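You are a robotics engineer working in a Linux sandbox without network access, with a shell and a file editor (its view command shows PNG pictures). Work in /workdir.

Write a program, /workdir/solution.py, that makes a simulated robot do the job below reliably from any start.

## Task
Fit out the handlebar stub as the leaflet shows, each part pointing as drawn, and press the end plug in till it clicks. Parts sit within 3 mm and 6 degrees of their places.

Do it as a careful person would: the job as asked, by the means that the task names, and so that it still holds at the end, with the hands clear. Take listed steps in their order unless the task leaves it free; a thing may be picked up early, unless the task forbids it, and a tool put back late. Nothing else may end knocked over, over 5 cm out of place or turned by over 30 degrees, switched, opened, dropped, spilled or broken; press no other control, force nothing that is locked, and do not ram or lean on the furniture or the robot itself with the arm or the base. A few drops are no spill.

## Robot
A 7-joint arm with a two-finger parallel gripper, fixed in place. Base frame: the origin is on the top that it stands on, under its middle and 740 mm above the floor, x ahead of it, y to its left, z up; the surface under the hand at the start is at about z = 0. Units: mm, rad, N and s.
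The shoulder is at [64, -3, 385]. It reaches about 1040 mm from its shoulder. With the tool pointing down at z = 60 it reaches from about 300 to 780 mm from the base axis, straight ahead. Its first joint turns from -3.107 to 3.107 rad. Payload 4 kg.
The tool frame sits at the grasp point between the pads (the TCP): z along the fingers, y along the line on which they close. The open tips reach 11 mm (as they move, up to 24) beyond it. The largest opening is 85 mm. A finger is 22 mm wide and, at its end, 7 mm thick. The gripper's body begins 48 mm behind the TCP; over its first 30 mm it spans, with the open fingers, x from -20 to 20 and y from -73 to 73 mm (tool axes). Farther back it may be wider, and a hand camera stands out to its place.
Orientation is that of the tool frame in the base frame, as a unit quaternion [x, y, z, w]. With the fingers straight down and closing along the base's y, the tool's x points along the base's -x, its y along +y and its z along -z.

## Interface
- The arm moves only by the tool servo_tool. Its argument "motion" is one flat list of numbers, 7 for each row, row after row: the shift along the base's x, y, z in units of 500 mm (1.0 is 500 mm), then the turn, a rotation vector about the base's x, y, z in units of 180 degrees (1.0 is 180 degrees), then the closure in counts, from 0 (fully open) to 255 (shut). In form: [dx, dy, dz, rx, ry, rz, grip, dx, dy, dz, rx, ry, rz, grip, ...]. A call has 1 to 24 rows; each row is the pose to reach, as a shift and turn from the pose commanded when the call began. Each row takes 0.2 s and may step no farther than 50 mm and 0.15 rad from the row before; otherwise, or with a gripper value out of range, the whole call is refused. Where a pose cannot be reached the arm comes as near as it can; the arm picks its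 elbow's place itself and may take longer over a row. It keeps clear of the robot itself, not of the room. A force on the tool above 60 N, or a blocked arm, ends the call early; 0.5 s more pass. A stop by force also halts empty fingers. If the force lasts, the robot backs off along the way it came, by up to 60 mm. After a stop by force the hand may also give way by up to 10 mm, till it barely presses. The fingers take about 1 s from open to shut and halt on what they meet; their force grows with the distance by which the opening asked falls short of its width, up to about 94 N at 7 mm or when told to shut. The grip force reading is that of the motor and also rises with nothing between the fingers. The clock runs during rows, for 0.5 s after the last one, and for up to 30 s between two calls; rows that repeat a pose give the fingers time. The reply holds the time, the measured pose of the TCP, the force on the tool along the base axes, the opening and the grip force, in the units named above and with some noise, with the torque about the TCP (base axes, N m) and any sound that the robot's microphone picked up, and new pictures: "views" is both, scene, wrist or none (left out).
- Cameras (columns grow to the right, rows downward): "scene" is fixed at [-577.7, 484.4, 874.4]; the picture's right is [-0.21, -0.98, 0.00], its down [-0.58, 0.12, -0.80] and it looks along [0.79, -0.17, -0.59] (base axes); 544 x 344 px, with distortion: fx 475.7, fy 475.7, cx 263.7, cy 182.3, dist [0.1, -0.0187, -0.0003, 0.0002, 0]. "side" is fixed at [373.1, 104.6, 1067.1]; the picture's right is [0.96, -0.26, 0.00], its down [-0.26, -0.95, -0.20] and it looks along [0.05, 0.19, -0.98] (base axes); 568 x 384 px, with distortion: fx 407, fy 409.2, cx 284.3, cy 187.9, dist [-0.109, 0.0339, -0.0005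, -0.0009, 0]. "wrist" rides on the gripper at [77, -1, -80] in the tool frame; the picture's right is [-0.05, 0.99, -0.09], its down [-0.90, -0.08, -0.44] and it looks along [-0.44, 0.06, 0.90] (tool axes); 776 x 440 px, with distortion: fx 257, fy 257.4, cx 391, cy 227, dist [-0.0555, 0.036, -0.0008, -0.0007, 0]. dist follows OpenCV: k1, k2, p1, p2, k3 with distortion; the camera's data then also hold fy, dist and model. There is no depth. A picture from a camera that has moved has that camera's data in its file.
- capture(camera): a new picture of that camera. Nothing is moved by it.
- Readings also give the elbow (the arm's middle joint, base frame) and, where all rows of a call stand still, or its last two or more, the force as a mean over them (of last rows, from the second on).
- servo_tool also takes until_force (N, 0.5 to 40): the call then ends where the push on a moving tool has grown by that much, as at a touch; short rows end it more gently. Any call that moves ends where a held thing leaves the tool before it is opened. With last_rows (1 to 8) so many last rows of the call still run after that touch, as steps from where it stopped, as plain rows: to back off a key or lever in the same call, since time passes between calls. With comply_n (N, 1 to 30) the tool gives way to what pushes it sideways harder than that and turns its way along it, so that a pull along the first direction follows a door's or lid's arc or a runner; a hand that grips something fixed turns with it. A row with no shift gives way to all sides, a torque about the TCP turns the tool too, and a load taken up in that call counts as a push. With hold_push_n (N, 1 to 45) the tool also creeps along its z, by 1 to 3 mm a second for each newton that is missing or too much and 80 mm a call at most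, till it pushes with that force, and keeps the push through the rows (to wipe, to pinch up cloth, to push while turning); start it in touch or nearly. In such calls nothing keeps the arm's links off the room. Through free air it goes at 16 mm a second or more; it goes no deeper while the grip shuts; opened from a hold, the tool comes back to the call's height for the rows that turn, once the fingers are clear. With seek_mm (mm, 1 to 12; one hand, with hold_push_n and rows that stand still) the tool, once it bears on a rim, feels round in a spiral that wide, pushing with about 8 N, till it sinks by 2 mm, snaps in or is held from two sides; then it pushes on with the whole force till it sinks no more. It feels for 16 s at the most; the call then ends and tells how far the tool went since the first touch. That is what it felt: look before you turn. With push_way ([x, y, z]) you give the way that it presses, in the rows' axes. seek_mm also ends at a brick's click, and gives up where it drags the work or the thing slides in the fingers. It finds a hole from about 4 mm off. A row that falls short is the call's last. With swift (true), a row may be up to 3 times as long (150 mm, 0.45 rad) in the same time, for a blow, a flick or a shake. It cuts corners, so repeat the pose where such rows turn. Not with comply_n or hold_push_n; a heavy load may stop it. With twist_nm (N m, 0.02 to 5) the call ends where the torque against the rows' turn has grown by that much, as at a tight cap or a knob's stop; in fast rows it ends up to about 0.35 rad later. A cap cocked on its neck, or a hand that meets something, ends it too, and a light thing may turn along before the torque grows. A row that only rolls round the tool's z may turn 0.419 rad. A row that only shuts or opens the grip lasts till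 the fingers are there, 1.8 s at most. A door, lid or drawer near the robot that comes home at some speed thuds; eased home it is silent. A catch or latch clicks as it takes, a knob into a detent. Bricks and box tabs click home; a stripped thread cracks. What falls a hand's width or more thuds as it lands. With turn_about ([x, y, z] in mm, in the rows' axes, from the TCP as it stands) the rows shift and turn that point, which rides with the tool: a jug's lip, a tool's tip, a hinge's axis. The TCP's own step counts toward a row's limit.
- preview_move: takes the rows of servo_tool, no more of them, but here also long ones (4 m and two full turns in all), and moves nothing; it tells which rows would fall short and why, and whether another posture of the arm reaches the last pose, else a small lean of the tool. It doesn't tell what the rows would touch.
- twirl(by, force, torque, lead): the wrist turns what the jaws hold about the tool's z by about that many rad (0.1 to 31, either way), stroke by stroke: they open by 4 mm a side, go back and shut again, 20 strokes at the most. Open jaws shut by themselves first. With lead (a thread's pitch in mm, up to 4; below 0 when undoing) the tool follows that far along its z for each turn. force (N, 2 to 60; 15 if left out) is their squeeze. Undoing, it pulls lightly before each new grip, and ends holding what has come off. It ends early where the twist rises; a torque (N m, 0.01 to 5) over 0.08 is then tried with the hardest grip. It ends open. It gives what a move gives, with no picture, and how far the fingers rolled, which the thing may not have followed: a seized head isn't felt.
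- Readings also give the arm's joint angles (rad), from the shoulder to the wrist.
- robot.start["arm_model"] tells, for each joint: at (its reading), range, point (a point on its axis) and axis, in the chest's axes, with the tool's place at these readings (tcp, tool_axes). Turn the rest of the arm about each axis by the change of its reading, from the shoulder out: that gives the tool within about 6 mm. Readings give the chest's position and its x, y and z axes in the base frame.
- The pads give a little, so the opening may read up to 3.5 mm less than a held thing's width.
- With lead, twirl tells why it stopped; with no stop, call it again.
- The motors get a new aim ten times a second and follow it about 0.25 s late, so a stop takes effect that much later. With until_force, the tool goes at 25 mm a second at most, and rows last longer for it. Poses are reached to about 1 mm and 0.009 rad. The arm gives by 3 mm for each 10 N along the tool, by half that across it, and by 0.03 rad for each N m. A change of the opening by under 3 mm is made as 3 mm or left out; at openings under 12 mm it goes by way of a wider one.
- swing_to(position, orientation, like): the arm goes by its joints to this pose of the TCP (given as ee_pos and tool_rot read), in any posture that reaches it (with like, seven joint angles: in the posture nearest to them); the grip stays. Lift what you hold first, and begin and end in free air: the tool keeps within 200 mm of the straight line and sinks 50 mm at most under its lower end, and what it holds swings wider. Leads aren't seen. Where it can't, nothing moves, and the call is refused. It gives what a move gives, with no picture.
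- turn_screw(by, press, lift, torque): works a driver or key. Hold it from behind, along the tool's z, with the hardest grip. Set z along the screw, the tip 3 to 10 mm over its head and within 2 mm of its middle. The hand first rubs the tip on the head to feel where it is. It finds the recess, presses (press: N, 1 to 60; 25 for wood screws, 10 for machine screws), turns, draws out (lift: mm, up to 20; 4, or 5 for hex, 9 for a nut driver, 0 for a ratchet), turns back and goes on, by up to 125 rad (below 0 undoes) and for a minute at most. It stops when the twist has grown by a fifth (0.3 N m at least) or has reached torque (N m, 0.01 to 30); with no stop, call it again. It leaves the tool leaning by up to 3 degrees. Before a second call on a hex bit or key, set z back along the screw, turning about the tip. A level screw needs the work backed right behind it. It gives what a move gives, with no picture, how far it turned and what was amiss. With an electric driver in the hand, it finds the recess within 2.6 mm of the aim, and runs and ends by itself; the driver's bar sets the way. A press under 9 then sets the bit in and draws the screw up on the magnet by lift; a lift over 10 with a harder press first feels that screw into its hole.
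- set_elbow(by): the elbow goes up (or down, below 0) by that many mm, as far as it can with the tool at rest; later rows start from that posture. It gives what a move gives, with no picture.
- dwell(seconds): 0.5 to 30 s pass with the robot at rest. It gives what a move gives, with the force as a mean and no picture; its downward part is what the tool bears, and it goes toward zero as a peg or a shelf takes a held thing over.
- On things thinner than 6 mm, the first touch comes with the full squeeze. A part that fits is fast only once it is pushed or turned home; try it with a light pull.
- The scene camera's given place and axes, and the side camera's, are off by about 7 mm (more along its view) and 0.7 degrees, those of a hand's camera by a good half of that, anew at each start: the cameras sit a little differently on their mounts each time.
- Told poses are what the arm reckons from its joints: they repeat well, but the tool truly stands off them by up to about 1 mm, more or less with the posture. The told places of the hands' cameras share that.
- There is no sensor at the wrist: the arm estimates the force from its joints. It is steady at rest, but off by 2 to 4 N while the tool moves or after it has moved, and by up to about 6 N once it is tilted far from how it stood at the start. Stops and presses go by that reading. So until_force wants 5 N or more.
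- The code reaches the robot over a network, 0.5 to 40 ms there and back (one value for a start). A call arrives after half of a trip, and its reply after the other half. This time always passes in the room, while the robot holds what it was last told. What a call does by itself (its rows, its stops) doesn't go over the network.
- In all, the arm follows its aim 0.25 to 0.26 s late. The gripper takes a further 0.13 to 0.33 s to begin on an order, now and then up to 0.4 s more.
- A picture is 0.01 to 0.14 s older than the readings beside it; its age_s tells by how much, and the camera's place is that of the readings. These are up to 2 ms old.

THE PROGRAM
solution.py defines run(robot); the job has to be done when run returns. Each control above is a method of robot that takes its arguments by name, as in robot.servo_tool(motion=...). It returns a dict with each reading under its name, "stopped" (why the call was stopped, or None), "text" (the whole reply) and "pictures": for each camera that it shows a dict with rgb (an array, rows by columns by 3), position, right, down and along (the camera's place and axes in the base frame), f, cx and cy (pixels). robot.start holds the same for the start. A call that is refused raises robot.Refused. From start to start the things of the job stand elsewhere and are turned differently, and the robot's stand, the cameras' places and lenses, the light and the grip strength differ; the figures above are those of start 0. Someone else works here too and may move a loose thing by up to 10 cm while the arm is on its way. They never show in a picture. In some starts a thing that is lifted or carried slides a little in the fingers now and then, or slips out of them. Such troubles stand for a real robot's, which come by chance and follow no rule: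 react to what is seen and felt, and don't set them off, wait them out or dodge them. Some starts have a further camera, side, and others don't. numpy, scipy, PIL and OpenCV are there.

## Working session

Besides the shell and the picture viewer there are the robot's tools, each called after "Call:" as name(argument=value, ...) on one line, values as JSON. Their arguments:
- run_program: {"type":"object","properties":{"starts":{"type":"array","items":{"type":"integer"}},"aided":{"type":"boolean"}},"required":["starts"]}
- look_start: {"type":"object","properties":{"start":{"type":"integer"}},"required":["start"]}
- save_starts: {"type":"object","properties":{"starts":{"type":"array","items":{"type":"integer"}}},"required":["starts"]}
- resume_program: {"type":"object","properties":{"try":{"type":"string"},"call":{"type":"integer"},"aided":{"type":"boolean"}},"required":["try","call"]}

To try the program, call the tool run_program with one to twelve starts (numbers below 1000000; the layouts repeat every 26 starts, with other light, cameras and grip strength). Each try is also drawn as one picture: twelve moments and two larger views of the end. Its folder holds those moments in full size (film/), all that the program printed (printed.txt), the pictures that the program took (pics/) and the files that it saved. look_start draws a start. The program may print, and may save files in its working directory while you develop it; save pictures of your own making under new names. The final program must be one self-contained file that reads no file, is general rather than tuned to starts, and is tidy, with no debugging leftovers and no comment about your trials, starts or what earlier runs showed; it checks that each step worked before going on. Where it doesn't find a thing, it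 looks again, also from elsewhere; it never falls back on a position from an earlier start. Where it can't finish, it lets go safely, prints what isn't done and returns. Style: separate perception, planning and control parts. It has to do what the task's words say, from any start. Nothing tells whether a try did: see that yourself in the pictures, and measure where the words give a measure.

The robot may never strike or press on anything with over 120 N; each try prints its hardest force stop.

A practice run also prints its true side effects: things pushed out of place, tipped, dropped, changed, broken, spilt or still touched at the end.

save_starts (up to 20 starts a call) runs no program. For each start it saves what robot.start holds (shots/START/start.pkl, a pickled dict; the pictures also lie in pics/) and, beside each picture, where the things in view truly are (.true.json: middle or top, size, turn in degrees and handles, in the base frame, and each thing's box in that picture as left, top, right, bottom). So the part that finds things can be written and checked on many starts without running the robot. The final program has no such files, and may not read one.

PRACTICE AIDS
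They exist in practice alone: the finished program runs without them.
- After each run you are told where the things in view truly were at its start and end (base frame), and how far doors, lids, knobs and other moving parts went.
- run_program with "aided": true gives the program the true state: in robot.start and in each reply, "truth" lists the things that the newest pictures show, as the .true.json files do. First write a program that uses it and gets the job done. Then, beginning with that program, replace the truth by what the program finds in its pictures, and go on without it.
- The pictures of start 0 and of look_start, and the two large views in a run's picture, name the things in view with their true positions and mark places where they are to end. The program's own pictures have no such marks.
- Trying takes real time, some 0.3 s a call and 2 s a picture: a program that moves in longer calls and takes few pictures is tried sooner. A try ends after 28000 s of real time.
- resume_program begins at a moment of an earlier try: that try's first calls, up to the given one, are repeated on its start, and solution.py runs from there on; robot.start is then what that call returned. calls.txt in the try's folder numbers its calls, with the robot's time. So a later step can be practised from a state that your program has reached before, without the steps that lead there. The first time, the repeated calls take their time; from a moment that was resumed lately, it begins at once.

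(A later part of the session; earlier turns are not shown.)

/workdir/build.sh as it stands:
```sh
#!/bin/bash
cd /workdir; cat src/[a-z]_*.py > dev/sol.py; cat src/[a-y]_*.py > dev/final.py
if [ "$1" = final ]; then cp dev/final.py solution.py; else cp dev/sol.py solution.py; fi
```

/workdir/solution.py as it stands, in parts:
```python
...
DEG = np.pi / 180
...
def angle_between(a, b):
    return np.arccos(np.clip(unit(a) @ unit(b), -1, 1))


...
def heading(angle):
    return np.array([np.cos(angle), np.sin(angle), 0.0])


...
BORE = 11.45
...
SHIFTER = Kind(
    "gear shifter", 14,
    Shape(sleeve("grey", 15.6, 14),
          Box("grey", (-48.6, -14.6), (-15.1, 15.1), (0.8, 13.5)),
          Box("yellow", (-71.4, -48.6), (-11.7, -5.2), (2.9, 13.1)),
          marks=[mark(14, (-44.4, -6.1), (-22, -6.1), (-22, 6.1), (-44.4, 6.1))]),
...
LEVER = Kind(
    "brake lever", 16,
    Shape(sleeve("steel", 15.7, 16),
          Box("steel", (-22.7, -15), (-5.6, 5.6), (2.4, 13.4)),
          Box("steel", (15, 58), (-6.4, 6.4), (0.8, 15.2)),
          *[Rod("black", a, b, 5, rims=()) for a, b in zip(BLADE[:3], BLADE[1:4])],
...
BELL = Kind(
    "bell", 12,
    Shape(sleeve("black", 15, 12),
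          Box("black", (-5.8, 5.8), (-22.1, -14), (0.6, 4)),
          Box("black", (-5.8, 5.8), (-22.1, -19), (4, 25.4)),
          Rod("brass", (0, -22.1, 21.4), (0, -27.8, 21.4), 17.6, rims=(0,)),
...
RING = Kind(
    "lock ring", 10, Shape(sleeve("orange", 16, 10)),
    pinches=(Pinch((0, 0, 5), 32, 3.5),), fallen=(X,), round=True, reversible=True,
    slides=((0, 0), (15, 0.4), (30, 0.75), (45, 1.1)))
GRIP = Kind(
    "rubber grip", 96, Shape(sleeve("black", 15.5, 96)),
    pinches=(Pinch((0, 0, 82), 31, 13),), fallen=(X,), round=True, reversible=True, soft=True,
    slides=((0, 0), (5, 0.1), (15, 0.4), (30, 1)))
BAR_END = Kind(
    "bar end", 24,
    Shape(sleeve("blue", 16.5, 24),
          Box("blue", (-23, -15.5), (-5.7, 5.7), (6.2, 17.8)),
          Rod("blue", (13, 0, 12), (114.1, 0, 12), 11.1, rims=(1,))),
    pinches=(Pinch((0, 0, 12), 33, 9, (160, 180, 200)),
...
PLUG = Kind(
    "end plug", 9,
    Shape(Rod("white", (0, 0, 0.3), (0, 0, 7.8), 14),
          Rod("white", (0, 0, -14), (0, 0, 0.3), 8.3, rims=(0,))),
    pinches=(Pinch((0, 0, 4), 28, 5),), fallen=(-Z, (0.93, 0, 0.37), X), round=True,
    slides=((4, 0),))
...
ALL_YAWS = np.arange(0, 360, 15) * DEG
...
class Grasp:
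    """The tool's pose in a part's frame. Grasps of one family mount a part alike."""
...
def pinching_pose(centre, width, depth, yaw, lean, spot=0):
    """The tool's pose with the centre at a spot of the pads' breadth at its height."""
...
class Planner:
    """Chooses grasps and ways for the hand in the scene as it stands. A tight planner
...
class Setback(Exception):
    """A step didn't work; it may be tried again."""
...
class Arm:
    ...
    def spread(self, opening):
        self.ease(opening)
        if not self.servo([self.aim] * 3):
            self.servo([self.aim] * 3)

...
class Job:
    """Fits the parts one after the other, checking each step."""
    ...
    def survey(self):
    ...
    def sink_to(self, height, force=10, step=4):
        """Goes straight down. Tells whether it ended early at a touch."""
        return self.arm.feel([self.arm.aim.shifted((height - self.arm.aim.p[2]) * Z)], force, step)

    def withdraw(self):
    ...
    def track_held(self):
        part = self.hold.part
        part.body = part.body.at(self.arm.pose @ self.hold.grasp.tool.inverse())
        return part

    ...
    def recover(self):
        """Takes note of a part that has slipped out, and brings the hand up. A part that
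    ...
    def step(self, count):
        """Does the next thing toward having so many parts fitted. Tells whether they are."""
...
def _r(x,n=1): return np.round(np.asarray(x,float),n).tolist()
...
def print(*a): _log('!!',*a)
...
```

```bash
cd /workdir && cat src/z_debug.py; ls runs | tail -30; ls dev; cat dev/sm.py; cat dev/lg.sh
```

```text
# ---- dev only ----
import pickle as _pk, time as _tm, traceback as _tb
_LOG=[]; _REC=[]
_LIVE=[]
def _log(*a):
    _LOG.append(' '.join(str(x) for x in a))
    if _LIVE: _LIVE[0].write(_LOG[-1]+'\n'); _LIVE[0].flush()
def _r(x,n=1): return np.round(np.asarray(x,float),n).tolist()
class _Proxy:
    def __init__(s,robot):
        s._r=robot; s.Refused=robot.Refused; s.start=robot.start; _REC.append(('start',{},s._strip(robot.start))); s.n=0
    def _strip(s,r):
        r=dict(r); r['pictures']={k:dict(p,rgb=cv2.imencode('.png',np.ascontiguousarray(p['rgb']),[cv2.IMWRITE_PNG_COMPRESSION,1])[1]) for k,p in r.get('pictures',{}).items()}; return r
    def __getattr__(s,name):
        def f(**k):
            try: r=getattr(s._r,name)(**k)
            except s.Refused as e: _REC.append((name,k,str(e))); _log('      REFUSED',name,e); raise
            s.n+=1
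            _REC.append((name,k,s._strip(r)))
            o={a:b for a,b in k.items() if a not in('motion','views','position','orientation','like','push_way')}
            m=k.get('motion'); st=r['stopped']
            _log(f"      #{s.n} {r['time_s']:.0f}s {name[:5]}",(f"{len(m)//7}r {_r(np.array(m[-7:-4])*500)}" if m else ''),*o.values(),'->',_r(r['ee_pos']),'F',_r(r['wrist_force'],0),'w',r['grip_width'],r['grip_force'],'PIC' if r.get('pictures') else '',r.get('heard',''),('touch' if 'as much as was asked' in st else st) if st else '','SHORT' if 'reach' in r['text'] else '',r.get('the tool went since the first touch',''))
            return r
        return f
def _wrap(cls,name,before=None,after=None):
    g=getattr(cls,name)
    def f(self,*a,**k):
        c=before(self,*a,**k) if before else None
        t=_tm.process_time(); r=g(self,*a,**k)
        if after: after(self,r,c,_tm.process_time()-t,*a,**k)
        return r
    setattr(cls,name,f)
def _b(b): return None if b is None else f"{_r(b.pose.p)} yaw {bearing(b.pose.R[:,0])/DEG:.1f} up {_r(b.pose.R[2],2)}"
def _acc(a):
    g=a.grasp; f=g.family; R=a.poses[0].R
    d=((f[0].centre,)+f[1:]) if f and isinstance(f[0],Pinch) else f"{_r(g.tool((0,0,14)),0)} w{g.width:.0f} lean {np.arccos(min(1,-R[2,2]))/DEG*np.sign(-R[2,0]):.0f}"
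    return f"[{d} open {a.opening:.0f} n{len(a.poses)} c{a.cost:.2f} at {_r(a.body.pose.p,0)} tilt {np.arccos(np.clip(a.body.axis[2],-1,1))/DEG:.0f}]"
def _err(part,b):
    T=[t for t in next((r[2]['truth'] for r in _REC[::-1] if not isinstance(r[2],str) and r[2].get('truth')),[]) if t['name'].endswith(part.kind.name)]
    if not T or b is None: return ''
    c=(b.corners.min(0)+b.corners.max(0))/2; t=min(T,key=lambda t:np.linalg.norm(t['centre']-c))
    return f" | err {_r(c-t['centre'])} yaw {0 if part.kind.round else wrap(bearing(b.pose.R[:,0])-t['yaw']*DEG)/DEG:.1f} tilt {np.arccos(np.clip(b.axis[2],-1,1))/DEG:.0f}/{t.get('tilt')}"
def _sh(self,r,b0,t,part,views,play,frame=None,**k):
    known=self.bodies(part); b=part.body; d,s=b0.pose.gap(b.pose); R=frame.R if frame else np.eye(3)
    _log('    follow',{STANDING:'top',LYING:'lying',IN_HAND:'hand',ON_STUB:'stub'}[play],part.kind.name,'' if r else 'LOST','d',_r(d@R),'rot',_r(s@R/DEG),f'sup {support(b0,views,known):.2f}>{support(b,views,known):.2f}',
         f"off {b.pose.p[2]-self.seat(part).pose.p[2]:.1f} {self.yaw_on_stub(b)/DEG:.1f} merit {self.search_for(part,views,False).merit(b):.2f}" if play is ON_STUB else '',_err(part,b))
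def _mv(s,r,c,t,p): _log('PLAN',*((r.part.kind.name,{'MOUNT':'stub','STRAIGHTEN':'stub'}.get(r.purpose.name,r.purpose.name),_acc(r.picking),_acc(r.placing)) if r else ['NONE']),f'{t:.1f}s')
_wrap(Scene,'follow',lambda s,p,*a,**k:p.body,_sh)
_wrap(Scene,'tube_offset',None,lambda s,r,c,t,*a:_log('    tube',_r(r,2)))
_wrap(Scene,'forget',lambda s,p:_log('    forget',p.kind.name))
_wrap(Scene,'locate',None,lambda s,r,c,t,p,v,*a:_log('    locate',p.kind.name,_b(r),r and round(s.search_for(p,v).merit(r),2),f'{t:.1f}s',_err(p,r)))
_wrap(Scene,'locate_on_stub',None,lambda s,r,c,t,p,v,*a:_log('    locate on stub',p.kind.name,_b(r),f'{t:.1f}s',_err(p,r)))
_wrap(Scene,'__init__',None,lambda s,r,c,t,st,v:_log('scene',_b(s.stub),round(s.stub.scale,3),'top',_r(s.tube_top[2]),'mount',_r(v[0].mount.error[:3]),f'{t:.0f}s'))
_wrap(Planner,'next_move',None,_mv)
_wrap(Planner,'straightening',lambda s,p:_log('STRAIGHTEN',p.kind.name),_mv)
_wrap(Job,'line_up',None,lambda s,r,c,t,*a:_log('    rim',_r(r),'end',_r(s.way.poses[0].p)))
_wrap(Job,'set_down',lambda s,w:_log('    set_down',w and _acc(w)))
_print=print
def print(*a): _log('!!',*a)
_run=run
def run(robot):
    import resource
    _LIVE.append(open('log.txt','w'))
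    try: _run(_Proxy(robot))
    except Exception: print(_tb.format_exc()[-900:])
    finally: _log('MB',resource.getrusage(0).ru_maxrss//1000,'cpu',round(_tm.process_time())); _pk.dump(_REC,open('rec.pkl','wb'))
033_start18
033_start9
034_start10
034_start8
034_start9
035_start10
035_start19
035_start8
036_start10
036_start18
036_start19
036_start8
037_start10
037_start13
037_start19
037_start8
038_start10
038_start12
038_start19
038_start8
039_start10
039_start18
039_start8
039_start9
040_start22
040_start23
040_start24
040_start25
041_start24
041_start9
cal.pkl
cal28.pkl
cal28b.pkl
d.py
dims.py
e1.py
e2.py
e3.py
e4.py
e5.py
e6.py
ed.py
exp1.py
final.py
leaf.py
lg.sh
lib0.py
m1.py
m2.py
map.py
measure.py
ov.py
pics.py
rp.py
sc
sc.py
sh
shots.py
sm.py
sol.py
src_old1
t1.py
t10.py
t11.py
t12.py
t13.py
t14.py
t15.py
t16.py
t17.py
t18.py
t19.py
t2.py
t20.py
t21.py
t22.py
t23.py
t24.py
t25.py
t26.py
t27.py
t28.py
t29.py
t3.py
t30.py
t31.py
t32.py
t33.py
t4.py
t40.py
t5.py
t6.py
t7.py
t8.py
t9.py
u.py
x_drop.py
x_grip.py
x_grip10.py
x_grip11.py
x_grip2.py
x_grip3.py
x_grip4.py
x_grip5.py
x_grip6.py
x_grip7.py
x_grip8.py
x_grip9.py
"""sm.py run... : one-paragraph summary per try"""
import sys,re,glob,os
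for r in sys.argv[1:]:
  for d in (sorted(glob.glob(f'/workdir/runs/*_start{r}'))[-1:] if r.isdigit() else sorted(glob.glob(f'/workdir/runs/{r}*'),key=lambda d:int(d.split('start')[1]))):
    out=[]; last={}
    for l in open(d+'/log.txt'):
        l=l.strip()
        if l.startswith('PLAN'):
            m=re.match(r'PLAN (?:\w+ )?(\w+) (stub|SHIFT|DRAG) \[(?:\(\(.*?\), (-?\d+))?',l); out.append((m[1]+{'SHIFT':'>','DRAG':' DRAG ','stub':':'}[m[2]]+(m[3] or 'tip')) if m else 'NOPLAN')
        elif l.startswith('!!'): out.append('!'+' '.join(l[3:].split(': ')[-1].split()[:3]).replace('it ',''))
        elif l.startswith('MB'): out.append(l)
        elif l.startswith('STRAI'): out.append('STRAIGHTEN')
        elif 'REFUSED' in l: out.append('REF')
        elif l.startswith('locate') and 'None' in l: out.append('none')
        elif l.startswith('#'):
            for k in('thud','snap'):
                if k in l: out.append(k)
            if re.search(r'3r \[0.0, 0.0, 0.0\] \d+ 4 ',l.replace('-0.0','0.0')): out.append('seek')
        elif l.startswith('follow stub'):
            m=re.search(r'stub (?:\w+ )?(\w+) +(LOST)? d.*off (\S+) (\S+) merit (\S+)(.*yaw (\S+))?',l); last[m[1]]=f"{m[3]}/{m[4]}"+(f"({m[7]})" if m[7] and m[7]!='0.0' else '')+f"/{m[5]}"+(m[2] or '')
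    print(os.path.basename(d),', '.join(out[:60]),'|',' '.join(f'{k} {v}' for k,v in last.items()))
#!/bin/bash
# lg.sh start : compact log of the newest run on that start
d=$(ls -d /workdir/runs/*_start$1 2>/dev/null | tail -1); [ -d /workdir/runs/$1 ] && d=/workdir/runs/$1
sed 's/  */ /g; s/\.0\([],]\)/\1/g; s/, /,/g' $d/log.txt
```

```bash
cd /workdir && cat dev/x_drop.py; for i in 2 3 4 5 6 7 8 9 10; do echo "== $i"; head -4 dev/x_grip$i.py | cut -c1-200; done; grep -il wall dev/*.py; ls runs | sed 's/_start/:/' | tr '\n' ' '
```

```text
_job_survey=Job.survey
def _survey(self):
    _job_survey(self); sc,arm=self.scene,self.arm; rng=np.random.default_rng(int(abs(sc.stub.pose.p[0]*100)))
    for part in [sc.parts[i] for i in DROP]:
        try:
            self.look_for([part]); mv=self.planner().shifting(part)
            if not mv or mv.part is not part: continue
            self.take(mv); self.withdraw()
            p=mv.placing.body.middle; p[2]=sc.level+np.linalg.norm(mv.picking.grasp.tool.local(part.kind.shape.corners),axis=1).max()*0.9+25
            R=arm.pose.R; T=mv.placing.poses[-1]; R=T.R; p[:2]=self.planner().roomy_places(part)[0][:2]; T=Pose(R,(p[0],p[1],T.p[2])); arm.swing(T)
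            R=turn(R[:,0]*rng.choice([-1,1])*rng.uniform(0.6,0.8))@R
            arm.move([Pose(R,T.p),Pose(R,p+15*Z)]); self.track_held(); self.hold=None; _log('!! DROP',part.kind.name.split()[-1]); arm.spread(70); sc.forget(part); arm.move([Pose(R,T.p),T])
            self.look_for([part])
        except Setback as e:
            print(e); self.stand_down()
Job.survey=_survey
== 2

LIGHT_SQUEEZES=(2.4,3.0,2.0,3.5,2.7)
def _only(self):
    self.survey(); sc=self.scene
== 3

object.__setattr__(GRIP,'slides',((60,0),))
LEANS=[0]
def _only(self):
== 4

LIGHT_SQUEEZES=(3.0,5.0,3.0,4.0,2.2)
object.__setattr__(GRIP,'pinches',(Pinch((0,0,82),31,12),))
def _only(self):
== 5

LIGHT_SQUEEZES=(4.8,3.3,4.8,3.3)
object.__setattr__(GRIP,'pinches',(Pinch((0,0,82),31,12),))
def _only(self):
== 6

EASE=(2.4,1.9,2.4,1.9,2.9,1.5)
object.__setattr__(GRIP,'pinches',(Pinch((0,0,80),31,14),))
def _only(self):
== 7

EASE=(3.0,2.4,3.0,2.4,3.4)
object.__setattr__(GRIP,'pinches',(Pinch((0,0,72),31,18),))
object.__setattr__(GRIP,'slides',((40,0),))
== 8

MODES=(('hook',5),('tap',5),('hook',7.5),('hook',5),('hard',25))
object.__setattr__(GRIP,'pinches',(Pinch((0,0,78),31,15),))
def _only(self):
== 9

MODES=(2.8,3.3,2.4,4.5,2.8,3.3)
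object.__setattr__(GRIP,'pinches',(Pinch((0,0,70),31,19),))
object.__setattr__(GRIP,'slides',((40,0),))
== 10

MODES=((6.3,3.1,-1),(4.5,1.4),(6.3,3.1,-1),(4.5,1.4),(6.3,3.1,-1),(4.5,1.4),(5.7,2.6,-1),(4.8,1.7))
LEAFLET_ORDER=(GRIP,SHIFTER,LEVER,BELL,RING,RING,BAR_END,PLUG)
object.__setattr__(GRIP,'pinches',(Pinch((0,0,79),31,15),))
dev/final.py
dev/sol.py
003:8 004:8 005:28 006:11 007:28 008:0 008:1 008:12 008:13 008:17 008:25 008:3 008:36 008:4 008:5 008:7 008:9 009:5 010:0 010:5 011:0 011:5 012:5 013:5 014:1 014:4 014:7 014:9 015:0 015:1 015:2 015:3 016:0 016:1 016:2 016:3 017:0 017:1 017:3 017:5 017:6 017:7 018:7 019:7 020:10 020:11 020:8 020:9 021:10 021:11 021:12 021:13 022:14 022:15 022:16 022:17 023:18 023:19 023:20 023:21 024:10 024:18 024:19 024:9 025:10 025:13 025:18 025:19 026:10 026:18 026:19 027:10 027:18 028:10 028:18 028:19 028:9 029:10 029:9 030:10 030:19 030:9 031:10 031:19 031:9 032:10 032:9 033:10 033:18 033:9 034:10 034:8 034:9 035:10 035:19 035:8 036:10 036:18 036:19 036:8 037:10 037:13 037:19 037:8 038:10 038:12 038:19 038:8 039:10 039:18 039:8 039:9 040:22 040:23 040:24 040:25 041:24 041:9 
```

```bash
cd /workdir && cat src/a_geometry.py
```

```text
"""Fits out the handlebar stub: shifter, brake lever, bell, lock ring, grip,
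lock ring, bar end and end plug, each pointing as the leaflet draws it.

Sections: geometry, models, perception, planning, control, the job.
Lengths are in mm and angles in rad, in the robot's base frame.
"""
from copy import copy
from dataclasses import dataclass, replace
from enum import Enum
from functools import cached_property, lru_cache
from itertools import cycle

import cv2
import numpy as np
from scipy import ndimage
from scipy.spatial.transform import Rotation

# =============================================================================
# Geometry
# =============================================================================

X, Y, Z = np.eye(3)
DEG = np.pi / 180


def unit(v):
    v = np.asarray(v, float)
    return v / np.maximum(np.linalg.norm(v, axis=-1, keepdims=True), 1e-12)


def wrap(angle):
    return (angle + np.pi) % (2 * np.pi) - np.pi


def turn(vector):
    """Rotation matrix of a rotation vector."""
    return cv2.Rodrigues(np.asarray(vector, float))[0]


def turn_vector(matrix):
    return Rotation.from_matrix(matrix).as_rotvec()


def turn_onto(a, b):
    """The shortest rotation that takes direction a to direction b."""
    axis = np.cross(a, b)
    angle = np.arctan2(np.linalg.norm(axis), np.dot(a, b))
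    if np.linalg.norm(axis) < 1e-9:
        axis = np.cross(a, X if abs(a[0]) < 0.7 else Y)
    return turn(unit(axis) * angle)


def angle_between(a, b):
    return np.arccos(np.clip(unit(a) @ unit(b), -1, 1))


def bearing(v):
    return np.arctan2(v[1], v[0])


def heading(angle):
    return np.array([np.cos(angle), np.sin(angle), 0.0])


def lattice(*axes):
    """All combinations of the given coordinates, as an array of points."""
    return np.stack(np.meshgrid(*axes, indexing="ij"), -1)


class Pose:
    """A rigid placement: rotation R and position p."""

    def __init__(self, R=None, p=(0, 0, 0)):
        self.R = np.eye(3) if R is None else np.asarray(R, float)
        self.p = np.asarray(p, float)

    def __matmul__(self, other):
        return Pose(self.R @ other.R, self.R @ other.p + self.p)

    def __call__(self, points):
        return np.asarray(points) @ self.R.T + self.p

    def local(self, points):
        return (np.asarray(points) - self.p) @ self.R

    def inverse(self):
        return Pose(self.R.T, -self.p @ self.R)

    def shifted(self, by):
        return Pose(self.R, self.p + by)

    def turned(self, rotation, about):
        return Pose(rotation @ self.R, rotation @ (self.p - about) + about)

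    def gap(self, other):
        """Shift and rotation vector that lead from this pose to the other."""
        return other.p - self.p, turn_vector(other.R @ self.R.T)

    def distance(self, other, lever):
        """How far apart the poses are, with a turn counted at the end of a lever."""
        return np.linalg.norm(self.gap(other), axis=1) @ (1, lever)

    def toward(self, other, share):
        shift, spin = self.gap(other)
        return Pose(turn(spin * share) @ self.R, self.p + shift * share)


class SkewPose(Pose):
    """A placement that also squashes."""

    def local(self, points):
        return (np.asarray(points) - self.p) @ np.linalg.inv(self.R).T


def slab_span(start, step, low, high):
    """Range of t in which start + t * step lies between low and high."""
    step = np.where(np.abs(step) < 1e-9, 1e-9, step)
    a, b = (low - start) / step, (high - start) / step
    return np.minimum(a, b), np.maximum(a, b)


def ball_span(start, step, radius):
    """Range of t in which start + t * step lies within radius of the origin."""
    a = np.maximum((step * step).sum(-1), 1e-12)
    middle = -(start * step).sum(-1) / a
    square = middle ** 2 - ((start * start).sum(-1) - radius ** 2) / a
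    half = np.sqrt(np.maximum(square, 0))
    return middle - half, middle + half


def ball_round(points):
    centre = (points.min(0) + points.max(0)) / 2
    return centre, np.linalg.norm(points - centre, axis=1).max()


def passes_near(points, eye, centre, radius):
    """Whether the line from the eye through each point comes so near to the centre."""
    rays, aim = points - eye, centre - eye
    return (rays @ aim) ** 2 > (aim @ aim - radius ** 2) * np.einsum("ij,ij->i", rays, rays)


def line_samples(a, b, pitch):
    """Points along a line, each with the line's direction."""
    a, b = np.asarray(a, float), np.asarray(b, float)
    count = max(1, round(np.linalg.norm(b - a) / pitch))
    shares = (np.arange(count)[:, None] + 0.5) / count
    return np.hstack([a + shares * (b - a), np.tile(unit(b - a), (count, 1))])


def circle_samples(radius, height, pitch):
    """Points of a circle round z, each with the circle's direction there."""
    angles = np.linspace(0, 2 * np.pi, max(8, round(2 * np.pi * radius / pitch)), False)
    c, s, zero = np.cos(angles), np.sin(angles), 0 * angles
    return np.stack([radius * c, radius * s, zero + height, -s, c, zero], 1)


def corner_distance(excess):
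    """Signed distance from a solid, given the excess over each of its bounds."""
    outside = np.sqrt(sum(np.maximum(e, 0) ** 2 for e in excess))
    return outside + np.minimum(np.maximum.reduce(excess), 0)


class Solid:
    """A simple solid. The kinds below work in the solid's own frame."""

    frame = Pose()

    def distance(self, points):
        return self.own_distance(self.frame.local(points))

    def hides(self, points, eye, swell):
        """Whether the solid, swollen by so much, lies between each point and the eye."""
        centre, radius = self.ball
        hidden = passes_near(points, eye, centre, radius + 2 * abs(swell))
        if hidden.any():
            start = self.frame.local(points[hidden])
            spans = self.own_spans(start, self.frame.local(eye) - start, swell)
            hidden[hidden] = np.any([np.maximum(a, 0) < np.minimum(b, 1) for a, b in spans], 0)
        return hidden

    def edges(self, eye, pitch):
        """Points and directions of the edges and the outline, seen from the eye."""
        samples = np.vstack(self.own_edges(self.frame.local(eye), pitch))
        return self.frame(samples[:, :3]), samples[:, 3:] @ self.frame.R.T

    def waists(self, up):
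        """The centres, directions and widths at which it can be pinched from above."""
        return []

    def face_spots(self, middle, up):
        """The middle of a flat face and, on a tall one, a spot near its upper edge."""
        rise = ((self.corners - middle) @ up).max() - 3
        return [middle] + [middle + rise * up] * bool(rise > 8)

    @cached_property
    def corners(self):
        """Points whose convex hull is that of the solid."""
        return self.frame(self.own_corners())

    @cached_property
    def ball(self):
        return ball_round(self.corners)


class Box(Solid):
    def __init__(self, colour, xs, ys, zs, frame=Pose()):
        bounds = np.array([xs, ys, zs], float)
        self.colour = colour
        self.half = np.abs(bounds[:, 1] - bounds[:, 0]) / 2
        self.frame = frame @ Pose(p=bounds.mean(1))

    def own_corners(self):
        return lattice(*[(-h, h) for h in self.half]).reshape(-1, 3)

    def own_distance(self, q):
        return corner_distance([np.abs(q[..., i]) - self.half[i] for i in range(3)])

    def own_spans(self, start, step, swell):
        a, b = slab_span(start, step, -self.half - swell, self.half + swell)
        return [(a.max(-1), b.min(-1))]

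    def own_edges(self, eye, pitch):
        return [self.wire_frame(pitch)]

    def waists(self, up):
        return [(centre, across, 2 * half) for across, half in zip(self.frame.R.T, self.half)
                for centre in self.face_spots(self.frame.p, up)]

    @lru_cache(256)
    def wire_frame(self, pitch):
        c = self.own_corners()
        return np.vstack([line_samples(c[i], c[i | bit], pitch)
                          for i in range(8) for bit in (1, 2, 4) if not i & bit])


class Rod(Solid):
    """A cylinder from a to b, hollow if it has a bore. Rims are its sharp ends."""

    def __init__(self, colour, a, b, radius, bore=0.0, rims=(0, 1)):
        along = np.subtract(b, a, dtype=float)
        self.colour, self.radius, self.bore, self.rims = colour, radius, bore, rims
        self.length = np.linalg.norm(along)
        self.frame = Pose(turn_onto(Z, unit(along)), a)

    def own_corners(self):
        return np.vstack([circle_samples(self.radius, z, self.radius * np.pi / 12)
                          for z in (0, self.length)])[:, :3]

    def own_distance(self, q):
        r = np.hypot(q[..., 0], q[..., 1])
        across = np.maximum(r - self.radius, self.bore - r) if self.bore else r - self.radius
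        return corner_distance([across, np.abs(q[..., 2] - self.length / 2) - self.length / 2])

    def own_spans(self, start, step, swell):
        a, b = slab_span(start[:, 2], step[:, 2], -swell, self.length + swell)
        c, d = ball_span(start[:, :2], step[:, :2], self.radius + swell)
        a, b = np.maximum(a, c), np.minimum(b, d)
        if not self.bore:
            return [(a, b)]
        c, d = ball_span(start[:, :2], step[:, :2], self.bore - swell)
        return [(a, np.minimum(b, c)), (np.maximum(a, d), b)]

    def own_edges(self, eye, pitch):
        found = [circle_samples(r, end * self.length, pitch)
                 for end in self.rims for r in (self.radius, self.bore) if r]
        spread = np.arccos(self.radius / max(np.hypot(eye[0], eye[1]), self.radius))
        for side in (-spread, spread):
            foot = self.radius * heading(bearing(eye) + side)
            found.append(line_samples(foot, foot + self.length * Z, pitch))
        return found

    def waists(self, up):
        middle, axis = self.frame(self.length / 2 * Z), self.frame.R[:, 2]
        sides = ([unit(np.cross(axis, up))] if abs(axis @ up) < 0.98
                 else [self.frame.R @ heading(k * np.pi / 4) for k in range(4)])
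        return ([(middle, across, 2 * self.radius) for across in sides]
                + [(centre, axis, self.length) for centre in self.face_spots(middle, up)])


class Dome(Solid):
    """Half of a ball that caps a rod at a, stretched so that it ends at b."""

    def __init__(self, colour, a, b, radius):
        along = np.subtract(b, a, dtype=float)
        self.colour, self.radius = colour, radius
        self.axes = np.array([radius, radius, np.linalg.norm(along)])
        self.frame = Pose(turn_onto(Z, unit(along)), a)

    def own_corners(self):
        return np.vstack([circle_samples(np.cos(a), np.sin(a), np.pi / 12)
                          for a in np.linspace(0, 1.5, 7)])[:, :3] * self.axes

    def own_distance(self, q):
        round_side = (np.linalg.norm(q / self.axes, axis=-1) - 1) * self.axes.min()
        return np.maximum(round_side, -q[..., 2])

    def own_spans(self, start, step, swell):
        a, b = slab_span(start[:, 2], step[:, 2], -swell, self.axes[2] + swell)
        c, d = ball_span(start / self.axes, step / self.axes, 1 + swell / self.radius)
        return [(np.maximum(a, c), np.minimum(b, d))]

    def own_edges(self, eye, pitch):
        eye = eye / self.axes
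        near = min(1 / np.linalg.norm(eye), 0.99)
        limb = circle_samples(np.sqrt(1 - near ** 2), near, pitch / self.radius)
        limb = (limb.reshape(-1, 3) @ turn_onto(Z, unit(eye)).T * self.axes).reshape(-1, 6)
        return [limb[limb[:, 2] > 0]]


class Shape:
    """A union of solids, with the outlines of any marks printed on it."""

    def __init__(self, *solids, marks=()):
        self.solids, self.marks = solids, marks

    def flattened(self, across, share):
        """The shape as it looks when it is squashed to a share of its width."""
        squash = np.eye(3) + (share - 1) * np.outer(across, across)
        solids = [copy(solid) for solid in self.solids]
        for solid in solids:
            solid.frame = SkewPose(squash @ solid.frame.R, solid.frame.p)
        return Shape(*solids)

    def distance(self, points):
        return np.minimum.reduce([s.distance(points) for s in self.solids])

    def hides(self, points, eye, swell):
        return np.any([s.hides(points, eye, swell) for s in self.solids], 0)

    def edges(self, eye, pitch):
        """The edges that the shape itself leaves in sight of the eye."""
        found = [s.edges(eye, pitch) for s in self.solids]
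        for mark in self.marks:
            found += [np.hsplit(line_samples(a, b, pitch), 2)
                      for a, b in zip(mark, mark[1:] + mark[:1])]
        points, directions = (np.vstack(column) for column in zip(*found))
        seen = ~self.hides(points, eye, -0.25)
        return points[seen], directions[seen]

    @cached_property
    def corners(self):
        return np.vstack([s.corners for s in self.solids])

    def grid(self, pitch, margin):
        low, high = self.corners.min(0) - margin, self.corners.max(0) + margin
        counts = np.ceil((high - low) / pitch).astype(int) + 1
        return lattice(*map(np.linspace, low, high, counts))

    @cached_property
    def distance_table(self):
        points = self.grid(np.prod(np.ptp(self.corners, axis=0) + 60) ** (1 / 3) / 50, 30)
        return points[0, 0, 0].copy(), points[-1, -1, -1].copy(), np.float32(self.distance(points))

    def gap(self, points):
        """The distance of the nearest of many points, as far as it is under 30 mm."""
        low, high, table = self.distance_table
        points = points[np.all((points > low) & (points < high), 1)]
        index = (points - low) / (high - low) * (np.array(table.shape) - 1)
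        return ndimage.map_coordinates(table, index.T, order=1).min(initial=30)

    @cached_property
    def filling(self):
        """Evenly spread points inside."""
        points = self.grid(1.5, -0.75)
        return points[self.distance(points) < 0]

    @cached_property
    def middle(self):
        return self.filling.mean(0)

    def standing_height(self, up):
        """How high the middle is when the shape touches a top with this direction up."""
        return ((self.middle - self.corners) @ up).max()

    @lru_cache(4096)
    def settled(self, *up):
        """The direction that points up once the shape has toppled from this one."""
        arms = self.skin(2).mean(0) - self.corners
        for step in np.geomspace(0.04, 0.002, 400):
            up = unit(up - step * unit(arms[np.argmax(arms @ up)]))
        return up

    def normals(self, points):
        return unit(np.stack([self.distance(points + 0.05 * e) - self.distance(points - 0.05 * e)
                              for e in (X, Y, Z)], 1))

    @lru_cache(256)
    def skin(self, pitch):
        """Points on the surface, about a pitch apart."""
        points = self.grid(pitch, pitch / 4)
        depth = self.distance(points)
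        shell = (depth > -0.3 * pitch) & (depth < 0.7 * pitch)
        return points[shell] - depth[shell, None] * self.normals(points[shell])

    @cached_property
    def paint(self):
        """For each colour, points and normals of the surface that has it."""
        points = np.random.default_rng(0).permutation(self.skin(3.5))
        nearest = np.argmin([s.distance(points) for s in self.solids], 0)
        colours = np.array([self.solids[i].colour for i in nearest], object)
        for mark in np.float32(self.marks):
            colours[[abs(z - mark[0, 2]) < 1 and cv2.pointPolygonTest(mark[:, :2].copy(), (x, y), False) > 0
                     for x, y, z in points]] = "white"
        return {c: (points[colours == c], self.normals(points[colours == c]))
                for c in sorted(set(colours))}


@dataclass(frozen=True, eq=False)
class Body:
    """A shape at a place and in a size."""

    shape: Shape
    pose: Pose
    scale: float = 1.0

    def at(self, pose):
        return replace(self, pose=pose)

    def point(self, own):
        return self.pose(np.asarray(own) * self.scale)

    def own(self, points):
        return self.pose.local(points) / self.scale

    def distance(self, points):
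        return self.shape.distance(self.own(points)) * self.scale

    def hides(self, points, eye):
        return self.shape.hides(self.own(points), self.own(eye), 0.8)

    def distance_moved(self, other):
        return np.linalg.norm(self.corners - other.corners, axis=1).max()

    @cached_property
    def skin(self):
        return self.point(self.shape.skin(4 if np.ptp(self.shape.corners) < 300 else 12))

    @property
    def middle(self):
        return self.point(self.shape.middle)

    @property
    def corners(self):
        return self.point(self.shape.corners)

    @property
    def axis(self):
        return self.pose.R[:, 2]
```

```bash
cd /workdir && cat > dev/x_wall.py <<'EOF'

# (lean, chord, squeeze)
MODES=((40,15,7),(30,16,7),(45,17,3),(20,17,7),(-35,16,7))
LEAFLET_ORDER=(GRIP,SHIFTER,LEVER,BELL,RING,RING,BAR_END,PLUG)
object.__setattr__(GRIP,'slides',((100,0),))
object.__setattr__(GRIP,'soft',False)
_n=[0]
_go=grasps_of
def grasps_of(kind,scale):
    if kind is not GRIP: return _go(kind,scale)
    lean,chord,_=MODES[min(_n[0],len(MODES)-1)]; chord*=scale
    inner=np.sqrt((BORE*scale)**2-chord**2/4); outer=15.5*scale; l=lean*DEG
    return [Grasp(pinching_pose(96*scale*Z+side*(inner+outer)/2*heading(yaw+90*DEG),outer-inner,chord*abs(np.sin(l))*np.cos(l),yaw,l),outer-inner,0,('wall',lean,side)) for side in (-1,1) for yaw in ALL_YAWS]
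_cl=Planner.clearance
def _clear(self,poses,opening,body,carried=None):
    r=_cl(self,poses,opening,body,carried)
    return r+2.2 if body.shape is GRIP.shape and opening<20 else r
Planner.clearance=_clear
def _only(self):
    self.survey(); sc=self.scene; arm=self.arm
    def grip(w,soft):
        if not arm.gripping: arm.spread(w-MODES[min(_n[0],len(MODES)-1)][2]); arm.gripping=arm.reading['grip_force']>1.5
        print('GRIP',round(w,1),state())
        return arm.gripping
    def state():
        t=[t for t in arm.reading.get('truth',[]) if 'grip' in t['name']]
        s=f"w{arm.opening}/{arm.reading['grip_force']:.0f}/F{arm.load:.0f}"
        if t: t=t[0]; s+=f"/c{_r(np.array(t['centre'])-sc.tube_top-48*sc.stub.scale*Z)}/t{min(t['tilt'],180-t['tilt'])}".replace(' ','')
        return s
    arm.grip=grip
    def lower(body):
        b=self.track_held().body
        print('TRY ON',MODES[_n[0]],state(),'est tilt',round(angle_between(b.axis,Z)/DEG,1))
        hit=self.sink_to(arm.height-60,12); print('   deep',hit,state())
        _n[0]+=1
        self.hold.offers=0; self.withdraw(); raise Setback('next')
    self.lower=lower
    th=self.thread_on
    def thread(rim):
        print('   over',state()); th(rim)
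    self.thread_on=thread
    for _ in range(22):
        try:
            if _n[0]>=len(MODES) and not self.hold or sc.stack: break
            self.step(1)
        except Impasse as e:
            print(e); _n[0]+=1
        except Setback as e:
            print(e)
    self.recover()
Job.run=_only
EOF
./build.sh; cat dev/x_wall.py >> solution.py
```

```text
(no output)
```

Call:
run_program(starts=[24,9], aided=true)

```text
start 24: the program ran to its end; ended at 1243 s after 449 calls; force stops 0; side effects: none; picture: runs/042_start24/film.png
truly, at the start (base frame, mm): gear shifter middle [640.0, 256.0, 3.0], turned 123.0 degrees; brake lever middle [354.0, 311.0, 52.0], turned 141.0 degrees; brass bell middle [762.0, 280.0, 17.0], turned -48.0 degrees; lock ring middle [568.0, 283.0, 1.0], turned 11.0 degrees; rubber grip middle [636.0, 192.0, 47.0], turned 0.0 degrees; lock ring middle [741.0, 183.0, 1.0], turned -127.0 degrees; blue bar end middle [446.0, 329.0, 9.0], turned -107.0 degrees; end plug middle [415.0, 225.0, 8.0], turned -45.0 degrees; brass thumb nut middle [219.0, 216.0, 100.0], turned -4.0 degrees; clamping flange middle [219.0, 216.0, 88.0], turned -4.0 degrees; felt wheel middle [219.0, 216.0, 75.0], turned -4.0 degrees
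truly, at the end (base frame, mm): gear shifter middle [640.0, 256.0, 3.0], turned 123.0 degrees; brake lever middle [354.0, 311.0, 52.0], turned 141.0 degrees; brass bell middle [762.0, 280.0, 17.0], turned -48.0 degrees; lock ring middle [568.0, 283.0, 1.0], turned 11.0 degrees; rubber grip middle [510.0, 208.0, 71.0], turned -116.0 degrees; lock ring middle [741.0, 183.0, 1.0], turned -127.0 degrees; blue bar end middle [446.0, 329.0, 9.0], turned -107.0 degrees; end plug middle [415.0, 225.0, 8.0], turned -45.0 degrees

start 9: the program ran to its end; ended at 1041 s after 433 calls; force stops 0; side effects: none; picture: runs/042_start9/film.png
truly, at the start (base frame, mm): gear shifter middle [670.0, 9.0, -2.0], turned -61.0 degrees; brake lever middle [633.0, 224.0, 40.0], turned 163.0 degrees; brass bell middle [593.0, 85.0, 10.0], turned 94.0 degrees; lock ring middle [805.0, 149.0, -4.0], turned 159.0 degrees; rubber grip middle [436.0, 208.0, 36.0], turned 177.0 degrees; lock ring middle [375.0, 252.0, -4.0], turned -128.0 degrees; blue bar end middle [497.0, 290.0, 3.0], turned 49.0 degrees; end plug middle [377.0, 116.0, 2.0], turned -33.0 degrees
truly, at the end (base frame, mm): gear shifter middle [670.0, 9.0, -2.0], turned -61.0 degrees; brake lever middle [633.0, 224.0, 40.0], turned 163.0 degrees; brass bell middle [593.0, 85.0, 10.0], turned 94.0 degrees; lock ring middle [805.0, 149.0, -4.0], turned 159.0 degrees; rubber grip middle [463.0, -9.0, 6.0], turned -120.0 degrees; lock ring middle [375.0, 252.0, -4.0], turned -128.0 degrees; blue bar end middle [497.0, 290.0, 3.0], turned 49.0 degrees; end plug middle [377.0, 116.0, 2.0], turned -33.0 degrees; brass thumb nut middle [202.0, 177.0, 100.0], turned -1.0 degrees; clamping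 flange middle [202.0, 177.0, 87.0], turned -1.0 degrees; felt wheel middle [202.0, 177.0, 74.0], turned -1.0 degrees; worn wheel middle [202.0, 177.0, 56.0], turned -1.0 degrees
```

```bash
cd /workdir && for s in 24 9; do dev/lg.sh $s | grep -E '!!|follow hand|thud' | cut -c1-150 | head -70; echo; done
```

```text
!! GRIP 7.2 w3.9/90/F6/c[127.8,-16.8,-217.7]/t1
 follow hand rubber grip d [0.1,0.6,0.1] rot [-0.2,0,0.2] sup 0.37>0.46 | err [0.8,0.1,0.2] yaw 0.0 tilt 0/2
 follow hand rubber grip d [0.1,0.5,0] rot [-0.2,0,0.1] sup 0.48>0.55 | err [0.5,-0.2,-0.1] yaw 0.0 tilt 0/2
!! over w3.9/90/F0/c[-0.2,0.2,2.3]/t1
 follow hand rubber grip d [0,0.2,0.1] rot [-0.1,-0,0.1] sup 0.48>0.50 | err [0.2,0.1,0.8] yaw 0.0 tilt 0/1
!! TRY ON (40,15,7) w3.9/89/F1/c[-1.2,-0.8,-8.7]/t1 est tilt 0.2
!! deep False w3.9/90/F2/c[-0.2,-0.8,-66.7]/t1
 #55 128s servo 10r [0.6,-0.2,137.5] -> [519.4,217.8,344.1] F [3,-1,-0] w 0.0 74.0 thud stopped in row 6: the held thing left the tool; the commanded 
!! the hand didn't come clear
 follow hand rubber grip LOST d [0,0,0] rot [0,0,0] sup 0.04>0.04 | err [59,-209.3,263.1] yaw 0.0 tilt 0/0
!! it wasn't found
!! it wasn't found
!! it wasn't found
!! it wasn't found

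!! GRIP 6.3 w2.9/57/F2/c[-57.5,24,-186.9]/t2
 follow hand rubber grip LOST d [0,0,0] rot [0,0,0] sup 0.14>0.14 | err [-1.6,-1.8,-1] yaw 0.0 tilt 0/4
!! it isn't in the fingers as it was taken
 follow hand rubber grip LOST d [0,0,0] rot [0,0,0] sup 0.14>0.14 | err [-2.5,0.2,-0.3] yaw 0.0 tilt 0/4
!! GRIP 6.3 w2.9/58/F2/c[37.5,-238,-186.9]/t2
!! the hand didn't come clear
 follow hand rubber grip LOST d [0,0,0] rot [0,0,0] sup 0.09>0.09 | err [-93.2,269.8,252.6] yaw 0.0 tilt 0/90
!! it isn't in the fingers as it was taken
 follow hand rubber grip LOST d [0,0,0] rot [0,0,0] sup 0.21>0.21 | err [-63.4,30.6,287.9] yaw 0.0 tilt 0/90
!! GRIP 28.2 w22.0/4/F2/c[94.5,-270,-217.9]/t90
!! GRIP 28.3 w22.0/4/F2/c[42.5,-240,-217.9]/t90
 follow hand rubber grip d [-4,-1.2,4.3] rot [0,-1.6,0.1] sup 0.33>0.51 | err [1,4.3,-4.6] yaw 0.0 tilt 2/179
!! it slid in the fingers
!! GRIP 28.3 w22.0/4/F1/c[43.5,-240,-217.9]/t90
 follow hand rubber grip d [0.1,2.6,14.3] rot [-0.6,4.4,-3.3] sup 0.20>0.43 | err [5.1,8.4,-3.3] yaw 0.0 tilt 6/4
!! it slid in the fingers
 follow hand rubber grip d [-0,-0,0] rot [0,0,0] sup 0.38>0.38 | err [5.2,8.5,-3.6] yaw 0.0 tilt 0/9
!! things aren't where they were
!! GRIP 6.3 w2.9/58/F1/c[264.5,77,-186.9]/t2
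 follow hand rubber grip LOST d [0,0,0] rot [0,0,0] sup 0.21>0.21 | err [-3.2,-0.9,1] yaw 0.0 tilt 0/5
!! it isn't in the fingers as it was taken
 follow hand rubber grip LOST d [0,0,0] rot [0,0,0] sup 0.18>0.18 | err [-2,0.8,1.1] yaw 0.0 tilt 0/5
!! GRIP 6.3 w2.9/57/F5/c[35.5,-239,-186.9]/t2
!! the hand didn't come clear
 follow hand rubber grip LOST d [0,0,0] rot [0,0,0] sup 0.07>0.07 | err [-88.7,266.8,252.7] yaw 0.0 tilt 0/90
!! it isn't in the fingers as it was taken
 follow hand rubber grip LOST d [0,0,0] rot [0,0,0] sup 0.18>0.18 | err [-58.8,27.1,287.5] yaw 0.0 tilt 0/90
!! GRIP 29.4 w22.8/4/F3/c[89.5,-268,-217.9]/t90
!! GRIP 28.3 w22.0/4/F2/c[38.5,-237,-217.9]/t90
 follow hand rubber grip d [-5.8,-1.5,5.1] rot [0,-2.5,-0] sup 0.30>0.50 | err [0.3,3.1,-3.2] yaw 0.0 tilt 3/2
!! it slid in the fingers
!! things aren't where they were
!! GRIP 28.3 w22.0/4/F2/c[-29.5,-196,-217.9]/t90
 follow hand rubber grip d [-1,1.1,13] rot [-0.4,4.7,-2] sup 0.29>0.48 | err [3.8,7.5,-4] yaw 0.0 tilt 6/0
!! it slid in the fingers
```

```bash
cd /workdir && cat dev/pics.py; dev/lg.sh 9 | sed -n '30,75p' | cut -c1-170; dev/lg.sh 9 | grep scene; dev/lg.sh 24 | grep -E 'scene|PIC' | sed -n '10,22p' | cut -c1-100
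```

```text
"""pics.py run n1 n2 ... : montage of the wrist pictures of these calls (cropped unless FULL)"""
from rp import *
import os
rec=[r for r in pickle.load(open(rundir(sys.argv[1])+'/rec.pkl','rb')) if not isinstance(r[2],str)]
ims=[]
for n in map(int,sys.argv[2:]):
    while 'wrist' not in rec[n][2]['pictures']: n-=1
    im=full(rec[n][2])['pictures']['wrist']['rgb']; im=(255*(im/255.)**float(os.environ.get('G',0.6))).astype(np.uint8)
    im=cv2.resize(im,(582,330)) if os.environ.get('FULL') else cv2.resize(im[130:390,270:530],(440,440),interpolation=cv2.INTER_CUBIC)
    cv2.putText(im,str(n),(4,16),0,0.6,(255,255,0),2); ims.append(im)
show('a.jpg',mont(ims,3 if os.environ.get('FULL') else min(4,len(ims))))
 locate lock ring [374.6,252.5,-7.6] yaw -30.0 up [-0,-0,1] 0.69 0.7s | err [-0.4,0.5,1] yaw 0.0 tilt 0/0
 locate rubber grip [435.1,208.9,-7.6] yaw -175.6 up [-0,0,1] 0.69 3.3s | err [-0.9,0.9,0.2] yaw 0.0 tilt 0/0
 locate gear shifter [681.2,-13.2,-7.6] yaw -61.4 up [-0,0,1] 0.55 2.1s | err [-2,-1.8,0.8] yaw -0.4 tilt 0/0
 locate bell [579.8,85.1,-7.6] yaw 94.0 up [0,-0,1] 0.49 1.7s | err [-1.4,1.7,0.4] yaw 0.0 tilt 0/0
 locate end plug [376.4,116.4,5.5] yaw -60.0 up [-0,0,1] 0.75 1.0s | err [-0.6,0.4,0.7] yaw 0.0 tilt 0/0
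 locate brake lever [651,218.9,-7.6] yaw 162.6 up [-0,-0,1] 0.56 2.1s | err [0.5,-1.6,0.6] yaw -0.4 tilt 0/0
scene [491.5,184,-8.5] yaw -1.3 up [0,0,1] 0.913 top 180.1 mount [-1.4,-0.9,-14.1] 19s
PLAN rubber grip stub [[9,-6,96] w6 lean 40 open 15 n2 c0.61 at [435,209,-9] tilt 0] [[9,-6,96] w6 lean 40 open 15 n2 c0.20 at [491,184,112] tilt 0] 0.6s
 #28 71s swing -> [380.9,166.3,354.3] F [1,1,0] w 85.2 0.0 
 #29 74s swing -> [422,206.1,355.9] F [0,2,-0] w 85.2 0.1 
 #30 76s servo 3r [0,0,0] -> [422,206.1,355.7] F [0,2,-0] w 14.8 0.1 
 #31 77s servo 3r [0,0,-58.3] -> [421.4,206,297] F [1,1,-0] w 14.8 0.0 
 #32 78s servo 1r [0,0,0] -> [421.4,206.2,297.5] F [1,1,-0] w 14.8 0.2 PIC 
 follow top rubber grip d [0.8,0.5,0] rot [0,0,-0] sup 0.67>0.74 | err [-0.1,1.5,-0.7] yaw 0.0 tilt 0/0
 #33 79s servo 4r [0.8,0.5,-100] -> [422.2,206.4,197.5] F [0,2,-0] w 14.8 0.0 
 #34 80s servo 1r [0,0,0] -> [422.3,206.5,197.9] F [0,1,-0] w 14.8 0.0 PIC 
 follow top rubber grip d [0.1,-0,0] rot [0,0,-0] sup 0.75>0.75 | err [0,1.4,-0.7] yaw 0.0 tilt 0/0
 #35 84s servo 15r [0.1,-0,-60] 10 -> [422.8,207.2,137.8] F [1,0,0] w 14.8 0.0 
 #36 85s servo 1r [0,0,0] -> [422.7,207.1,137.8] F [1,0,0] w 14.8 0.0 PIC 
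 follow top rubber grip d [-0.1,-0,0.2] rot [0,0,-0] sup 0.75>0.76 | err [-0.1,1.4,-0.5] yaw 0.0 tilt 0/0
 #37 88s servo 10r [-0.1,-0,-39.8] 10 -> [422.3,207,97.4] F [1,2,0] w 14.8 0.1 
 #38 88s servo 1r [0,0,0] -> [422.4,207.1,97.8] F [1,2,0] w 14.8 0.1 PIC 
 follow top rubber grip d [-0.1,-0.3,0.4] rot [0,0,-0] sup 0.67>0.70 | err [-0.2,1.2,-0.2] yaw 0.0 tilt 0/0
 #39 90s servo 3r [0,0,0] -> [422.1,207.4,99.3] F [0,3,2] w 2.9 57.2 
!! GRIP 6.3 w2.9/57/F2/c[-57.5,24,-186.9]/t2
 #40 95s servo 18r [-0.4,0.6,258.6] -> [422.1,207.2,356.8] F [0,1,-0] w 2.9 57.7 
 #41 98s swing -> [395.4,241.3,388.9] F [0,2,-0] w 2.9 58.0 
 #42 101s swing -> [424,203.6,389] F [-1,1,1] w 2.3 57.3 
 #43 104s swing -> [503,192.5,355.7] F [-2,-1,-1] w 2.3 58.2 
 #44 105s servo 3r [0,0,-35] -> [502.4,191.6,321.1] F [-2,-0,1] w 2.3 57.9 
 #45 106s servo 1r [0,0,0] -> [502.5,191.5,321.5] F [-2,-0,1] w 2.9 58.1 PIC 
 follow hand rubber grip LOST d [0,0,0] rot [0,0,0] sup 0.14>0.14 | err [-1.6,-1.8,-1] yaw 0.0 tilt 0/4
!! it isn't in the fingers as it was taken
 #46 107s servo 3r [-0.2,-0.4,35] -> [502.5,191.5,356.5] F [-1,-1,0] w 2.9 58.0 
 set_down [[9,-7,97] w6 lean 40 open 15 n2 c0.40 at [522,-56,-9] tilt 0]
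 #47 110s swing -> [535.1,-55.1,357.3] F [-0,1,0] w 2.9 57.8 
 #48 111s servo 1r [0,0,0] -> [535,-55,357.1] F [-1,1,0] w 2.9 57.9 PIC 
 follow hand rubber grip LOST d [0,0,0] rot [0,0,0] sup 0.14>0.14 | err [-2.5,0.2,-0.3] yaw 0.0 tilt 0/4
 #49 113s servo 8r [0,0,-158.3] -> [534.8,-55.2,198.4] F [-1,-1,1] w 2.3 57.9 
 #50 119s servo 24r [0,0,-93.1] 10 -> [535.3,-55.3,105.2] F [-2,-0,1] w 2.9 58.5 
 #51 120s servo 1r [0,0,-3.9] 10 -> [535.3,-55.2,102] F [-2,-0,-0] w 2.3 57.8 
 #52 122s servo 10r [0,0,-4] 6 -> [535.3,-54.6,99.9] F [-1,1,5] w 2.9 57.6 
 #53 124s servo 3r [0,0,0] -> [534.6,-55.2,98] F [-2,0,1] w 16.0 0.0 
 forget rubber grip
 #54 128s servo 19r [-0.3,-0.2,259.3] -> [534.4,-55,357.3] F [-1,-0,-1] w 16.0 0.2 
 #55 130s servo 3r [0,0,0] -> [534.5,-55,357] F [-1,-0,-1] w 85.2 0.1 
scene [491.5,184,-8.5] yaw -1.3 up [0,0,1] 0.913 top 180.1 mount [-1.4,-0.9,-14.1] 19s
 #25 44s servo 1r [0,0,0] -> [505.3,194.7,306] F [1,-0,1] w 85.0 0.0 PIC 
 #27 46s servo 1r [0,0,0] -> [415.1,78.5,350.2] F [2,0,0] w 85.0 0.0 PIC 
scene [509.2,208.8,-3.7] yaw -3.8 up [0,0,1] 1.055 top 214.1 mount [-0.6,1.4,0.8] 23s
 #31 77s servo 1r [0,0,0] -> [622.1,198.1,315] F [-1,-0,0] w 16.4 0.3 PIC 
 #33 80s servo 1r [0,0,0] -> [622.5,198.4,214.6] F [-1,0,0] w 16.4 0.1 PIC 
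 #35 85s servo 1r [0,0,0] -> [622.8,198.3,155.7] F [-0,-0,-0] w 16.4 0.1 PIC 
 #37 88s servo 1r [0,0,0] -> [623.1,197.8,115.5] F [1,-0,1] w 16.4 0.1 PIC 
 #47 111s servo 1r [0,0,0] -> [520.5,219.2,367.5] F [3,-2,0] w 3.9 89.6 PIC 
 #49 114s servo 1r [0,0,0] -> [520.3,218,340.2] F [3,-2,0] w 3.9 89.0 PIC 
 #53 122s servo 1r [0,0,0] -> [519.6,217.6,328] F [4,-1,1] w 3.9 89.3 PIC 
 #58 133s servo 1r [0,0,0] -> [581.9,5.9,405.3] F [2,-1,2] w 0.0 74.4 PIC 
 #68 158s servo 1r [0,0,0] -> [519.7,47.8,326.5] F [1,0,1] w 85.0 0.1 PIC 
 #71 165s servo 1r [0,0,0] -> [619,48.2,326.2] F [1,0,1] w 85.0 0.0 PIC 
```

```bash
cd /workdir/dev && FULL=1 python pics.py 042_start9 36 38 45 48 && cp ../v/a.jpg ../v/b.jpg && FULL=1 python pics.py 042_start24 37 47 53
```

```text
(no output)
```

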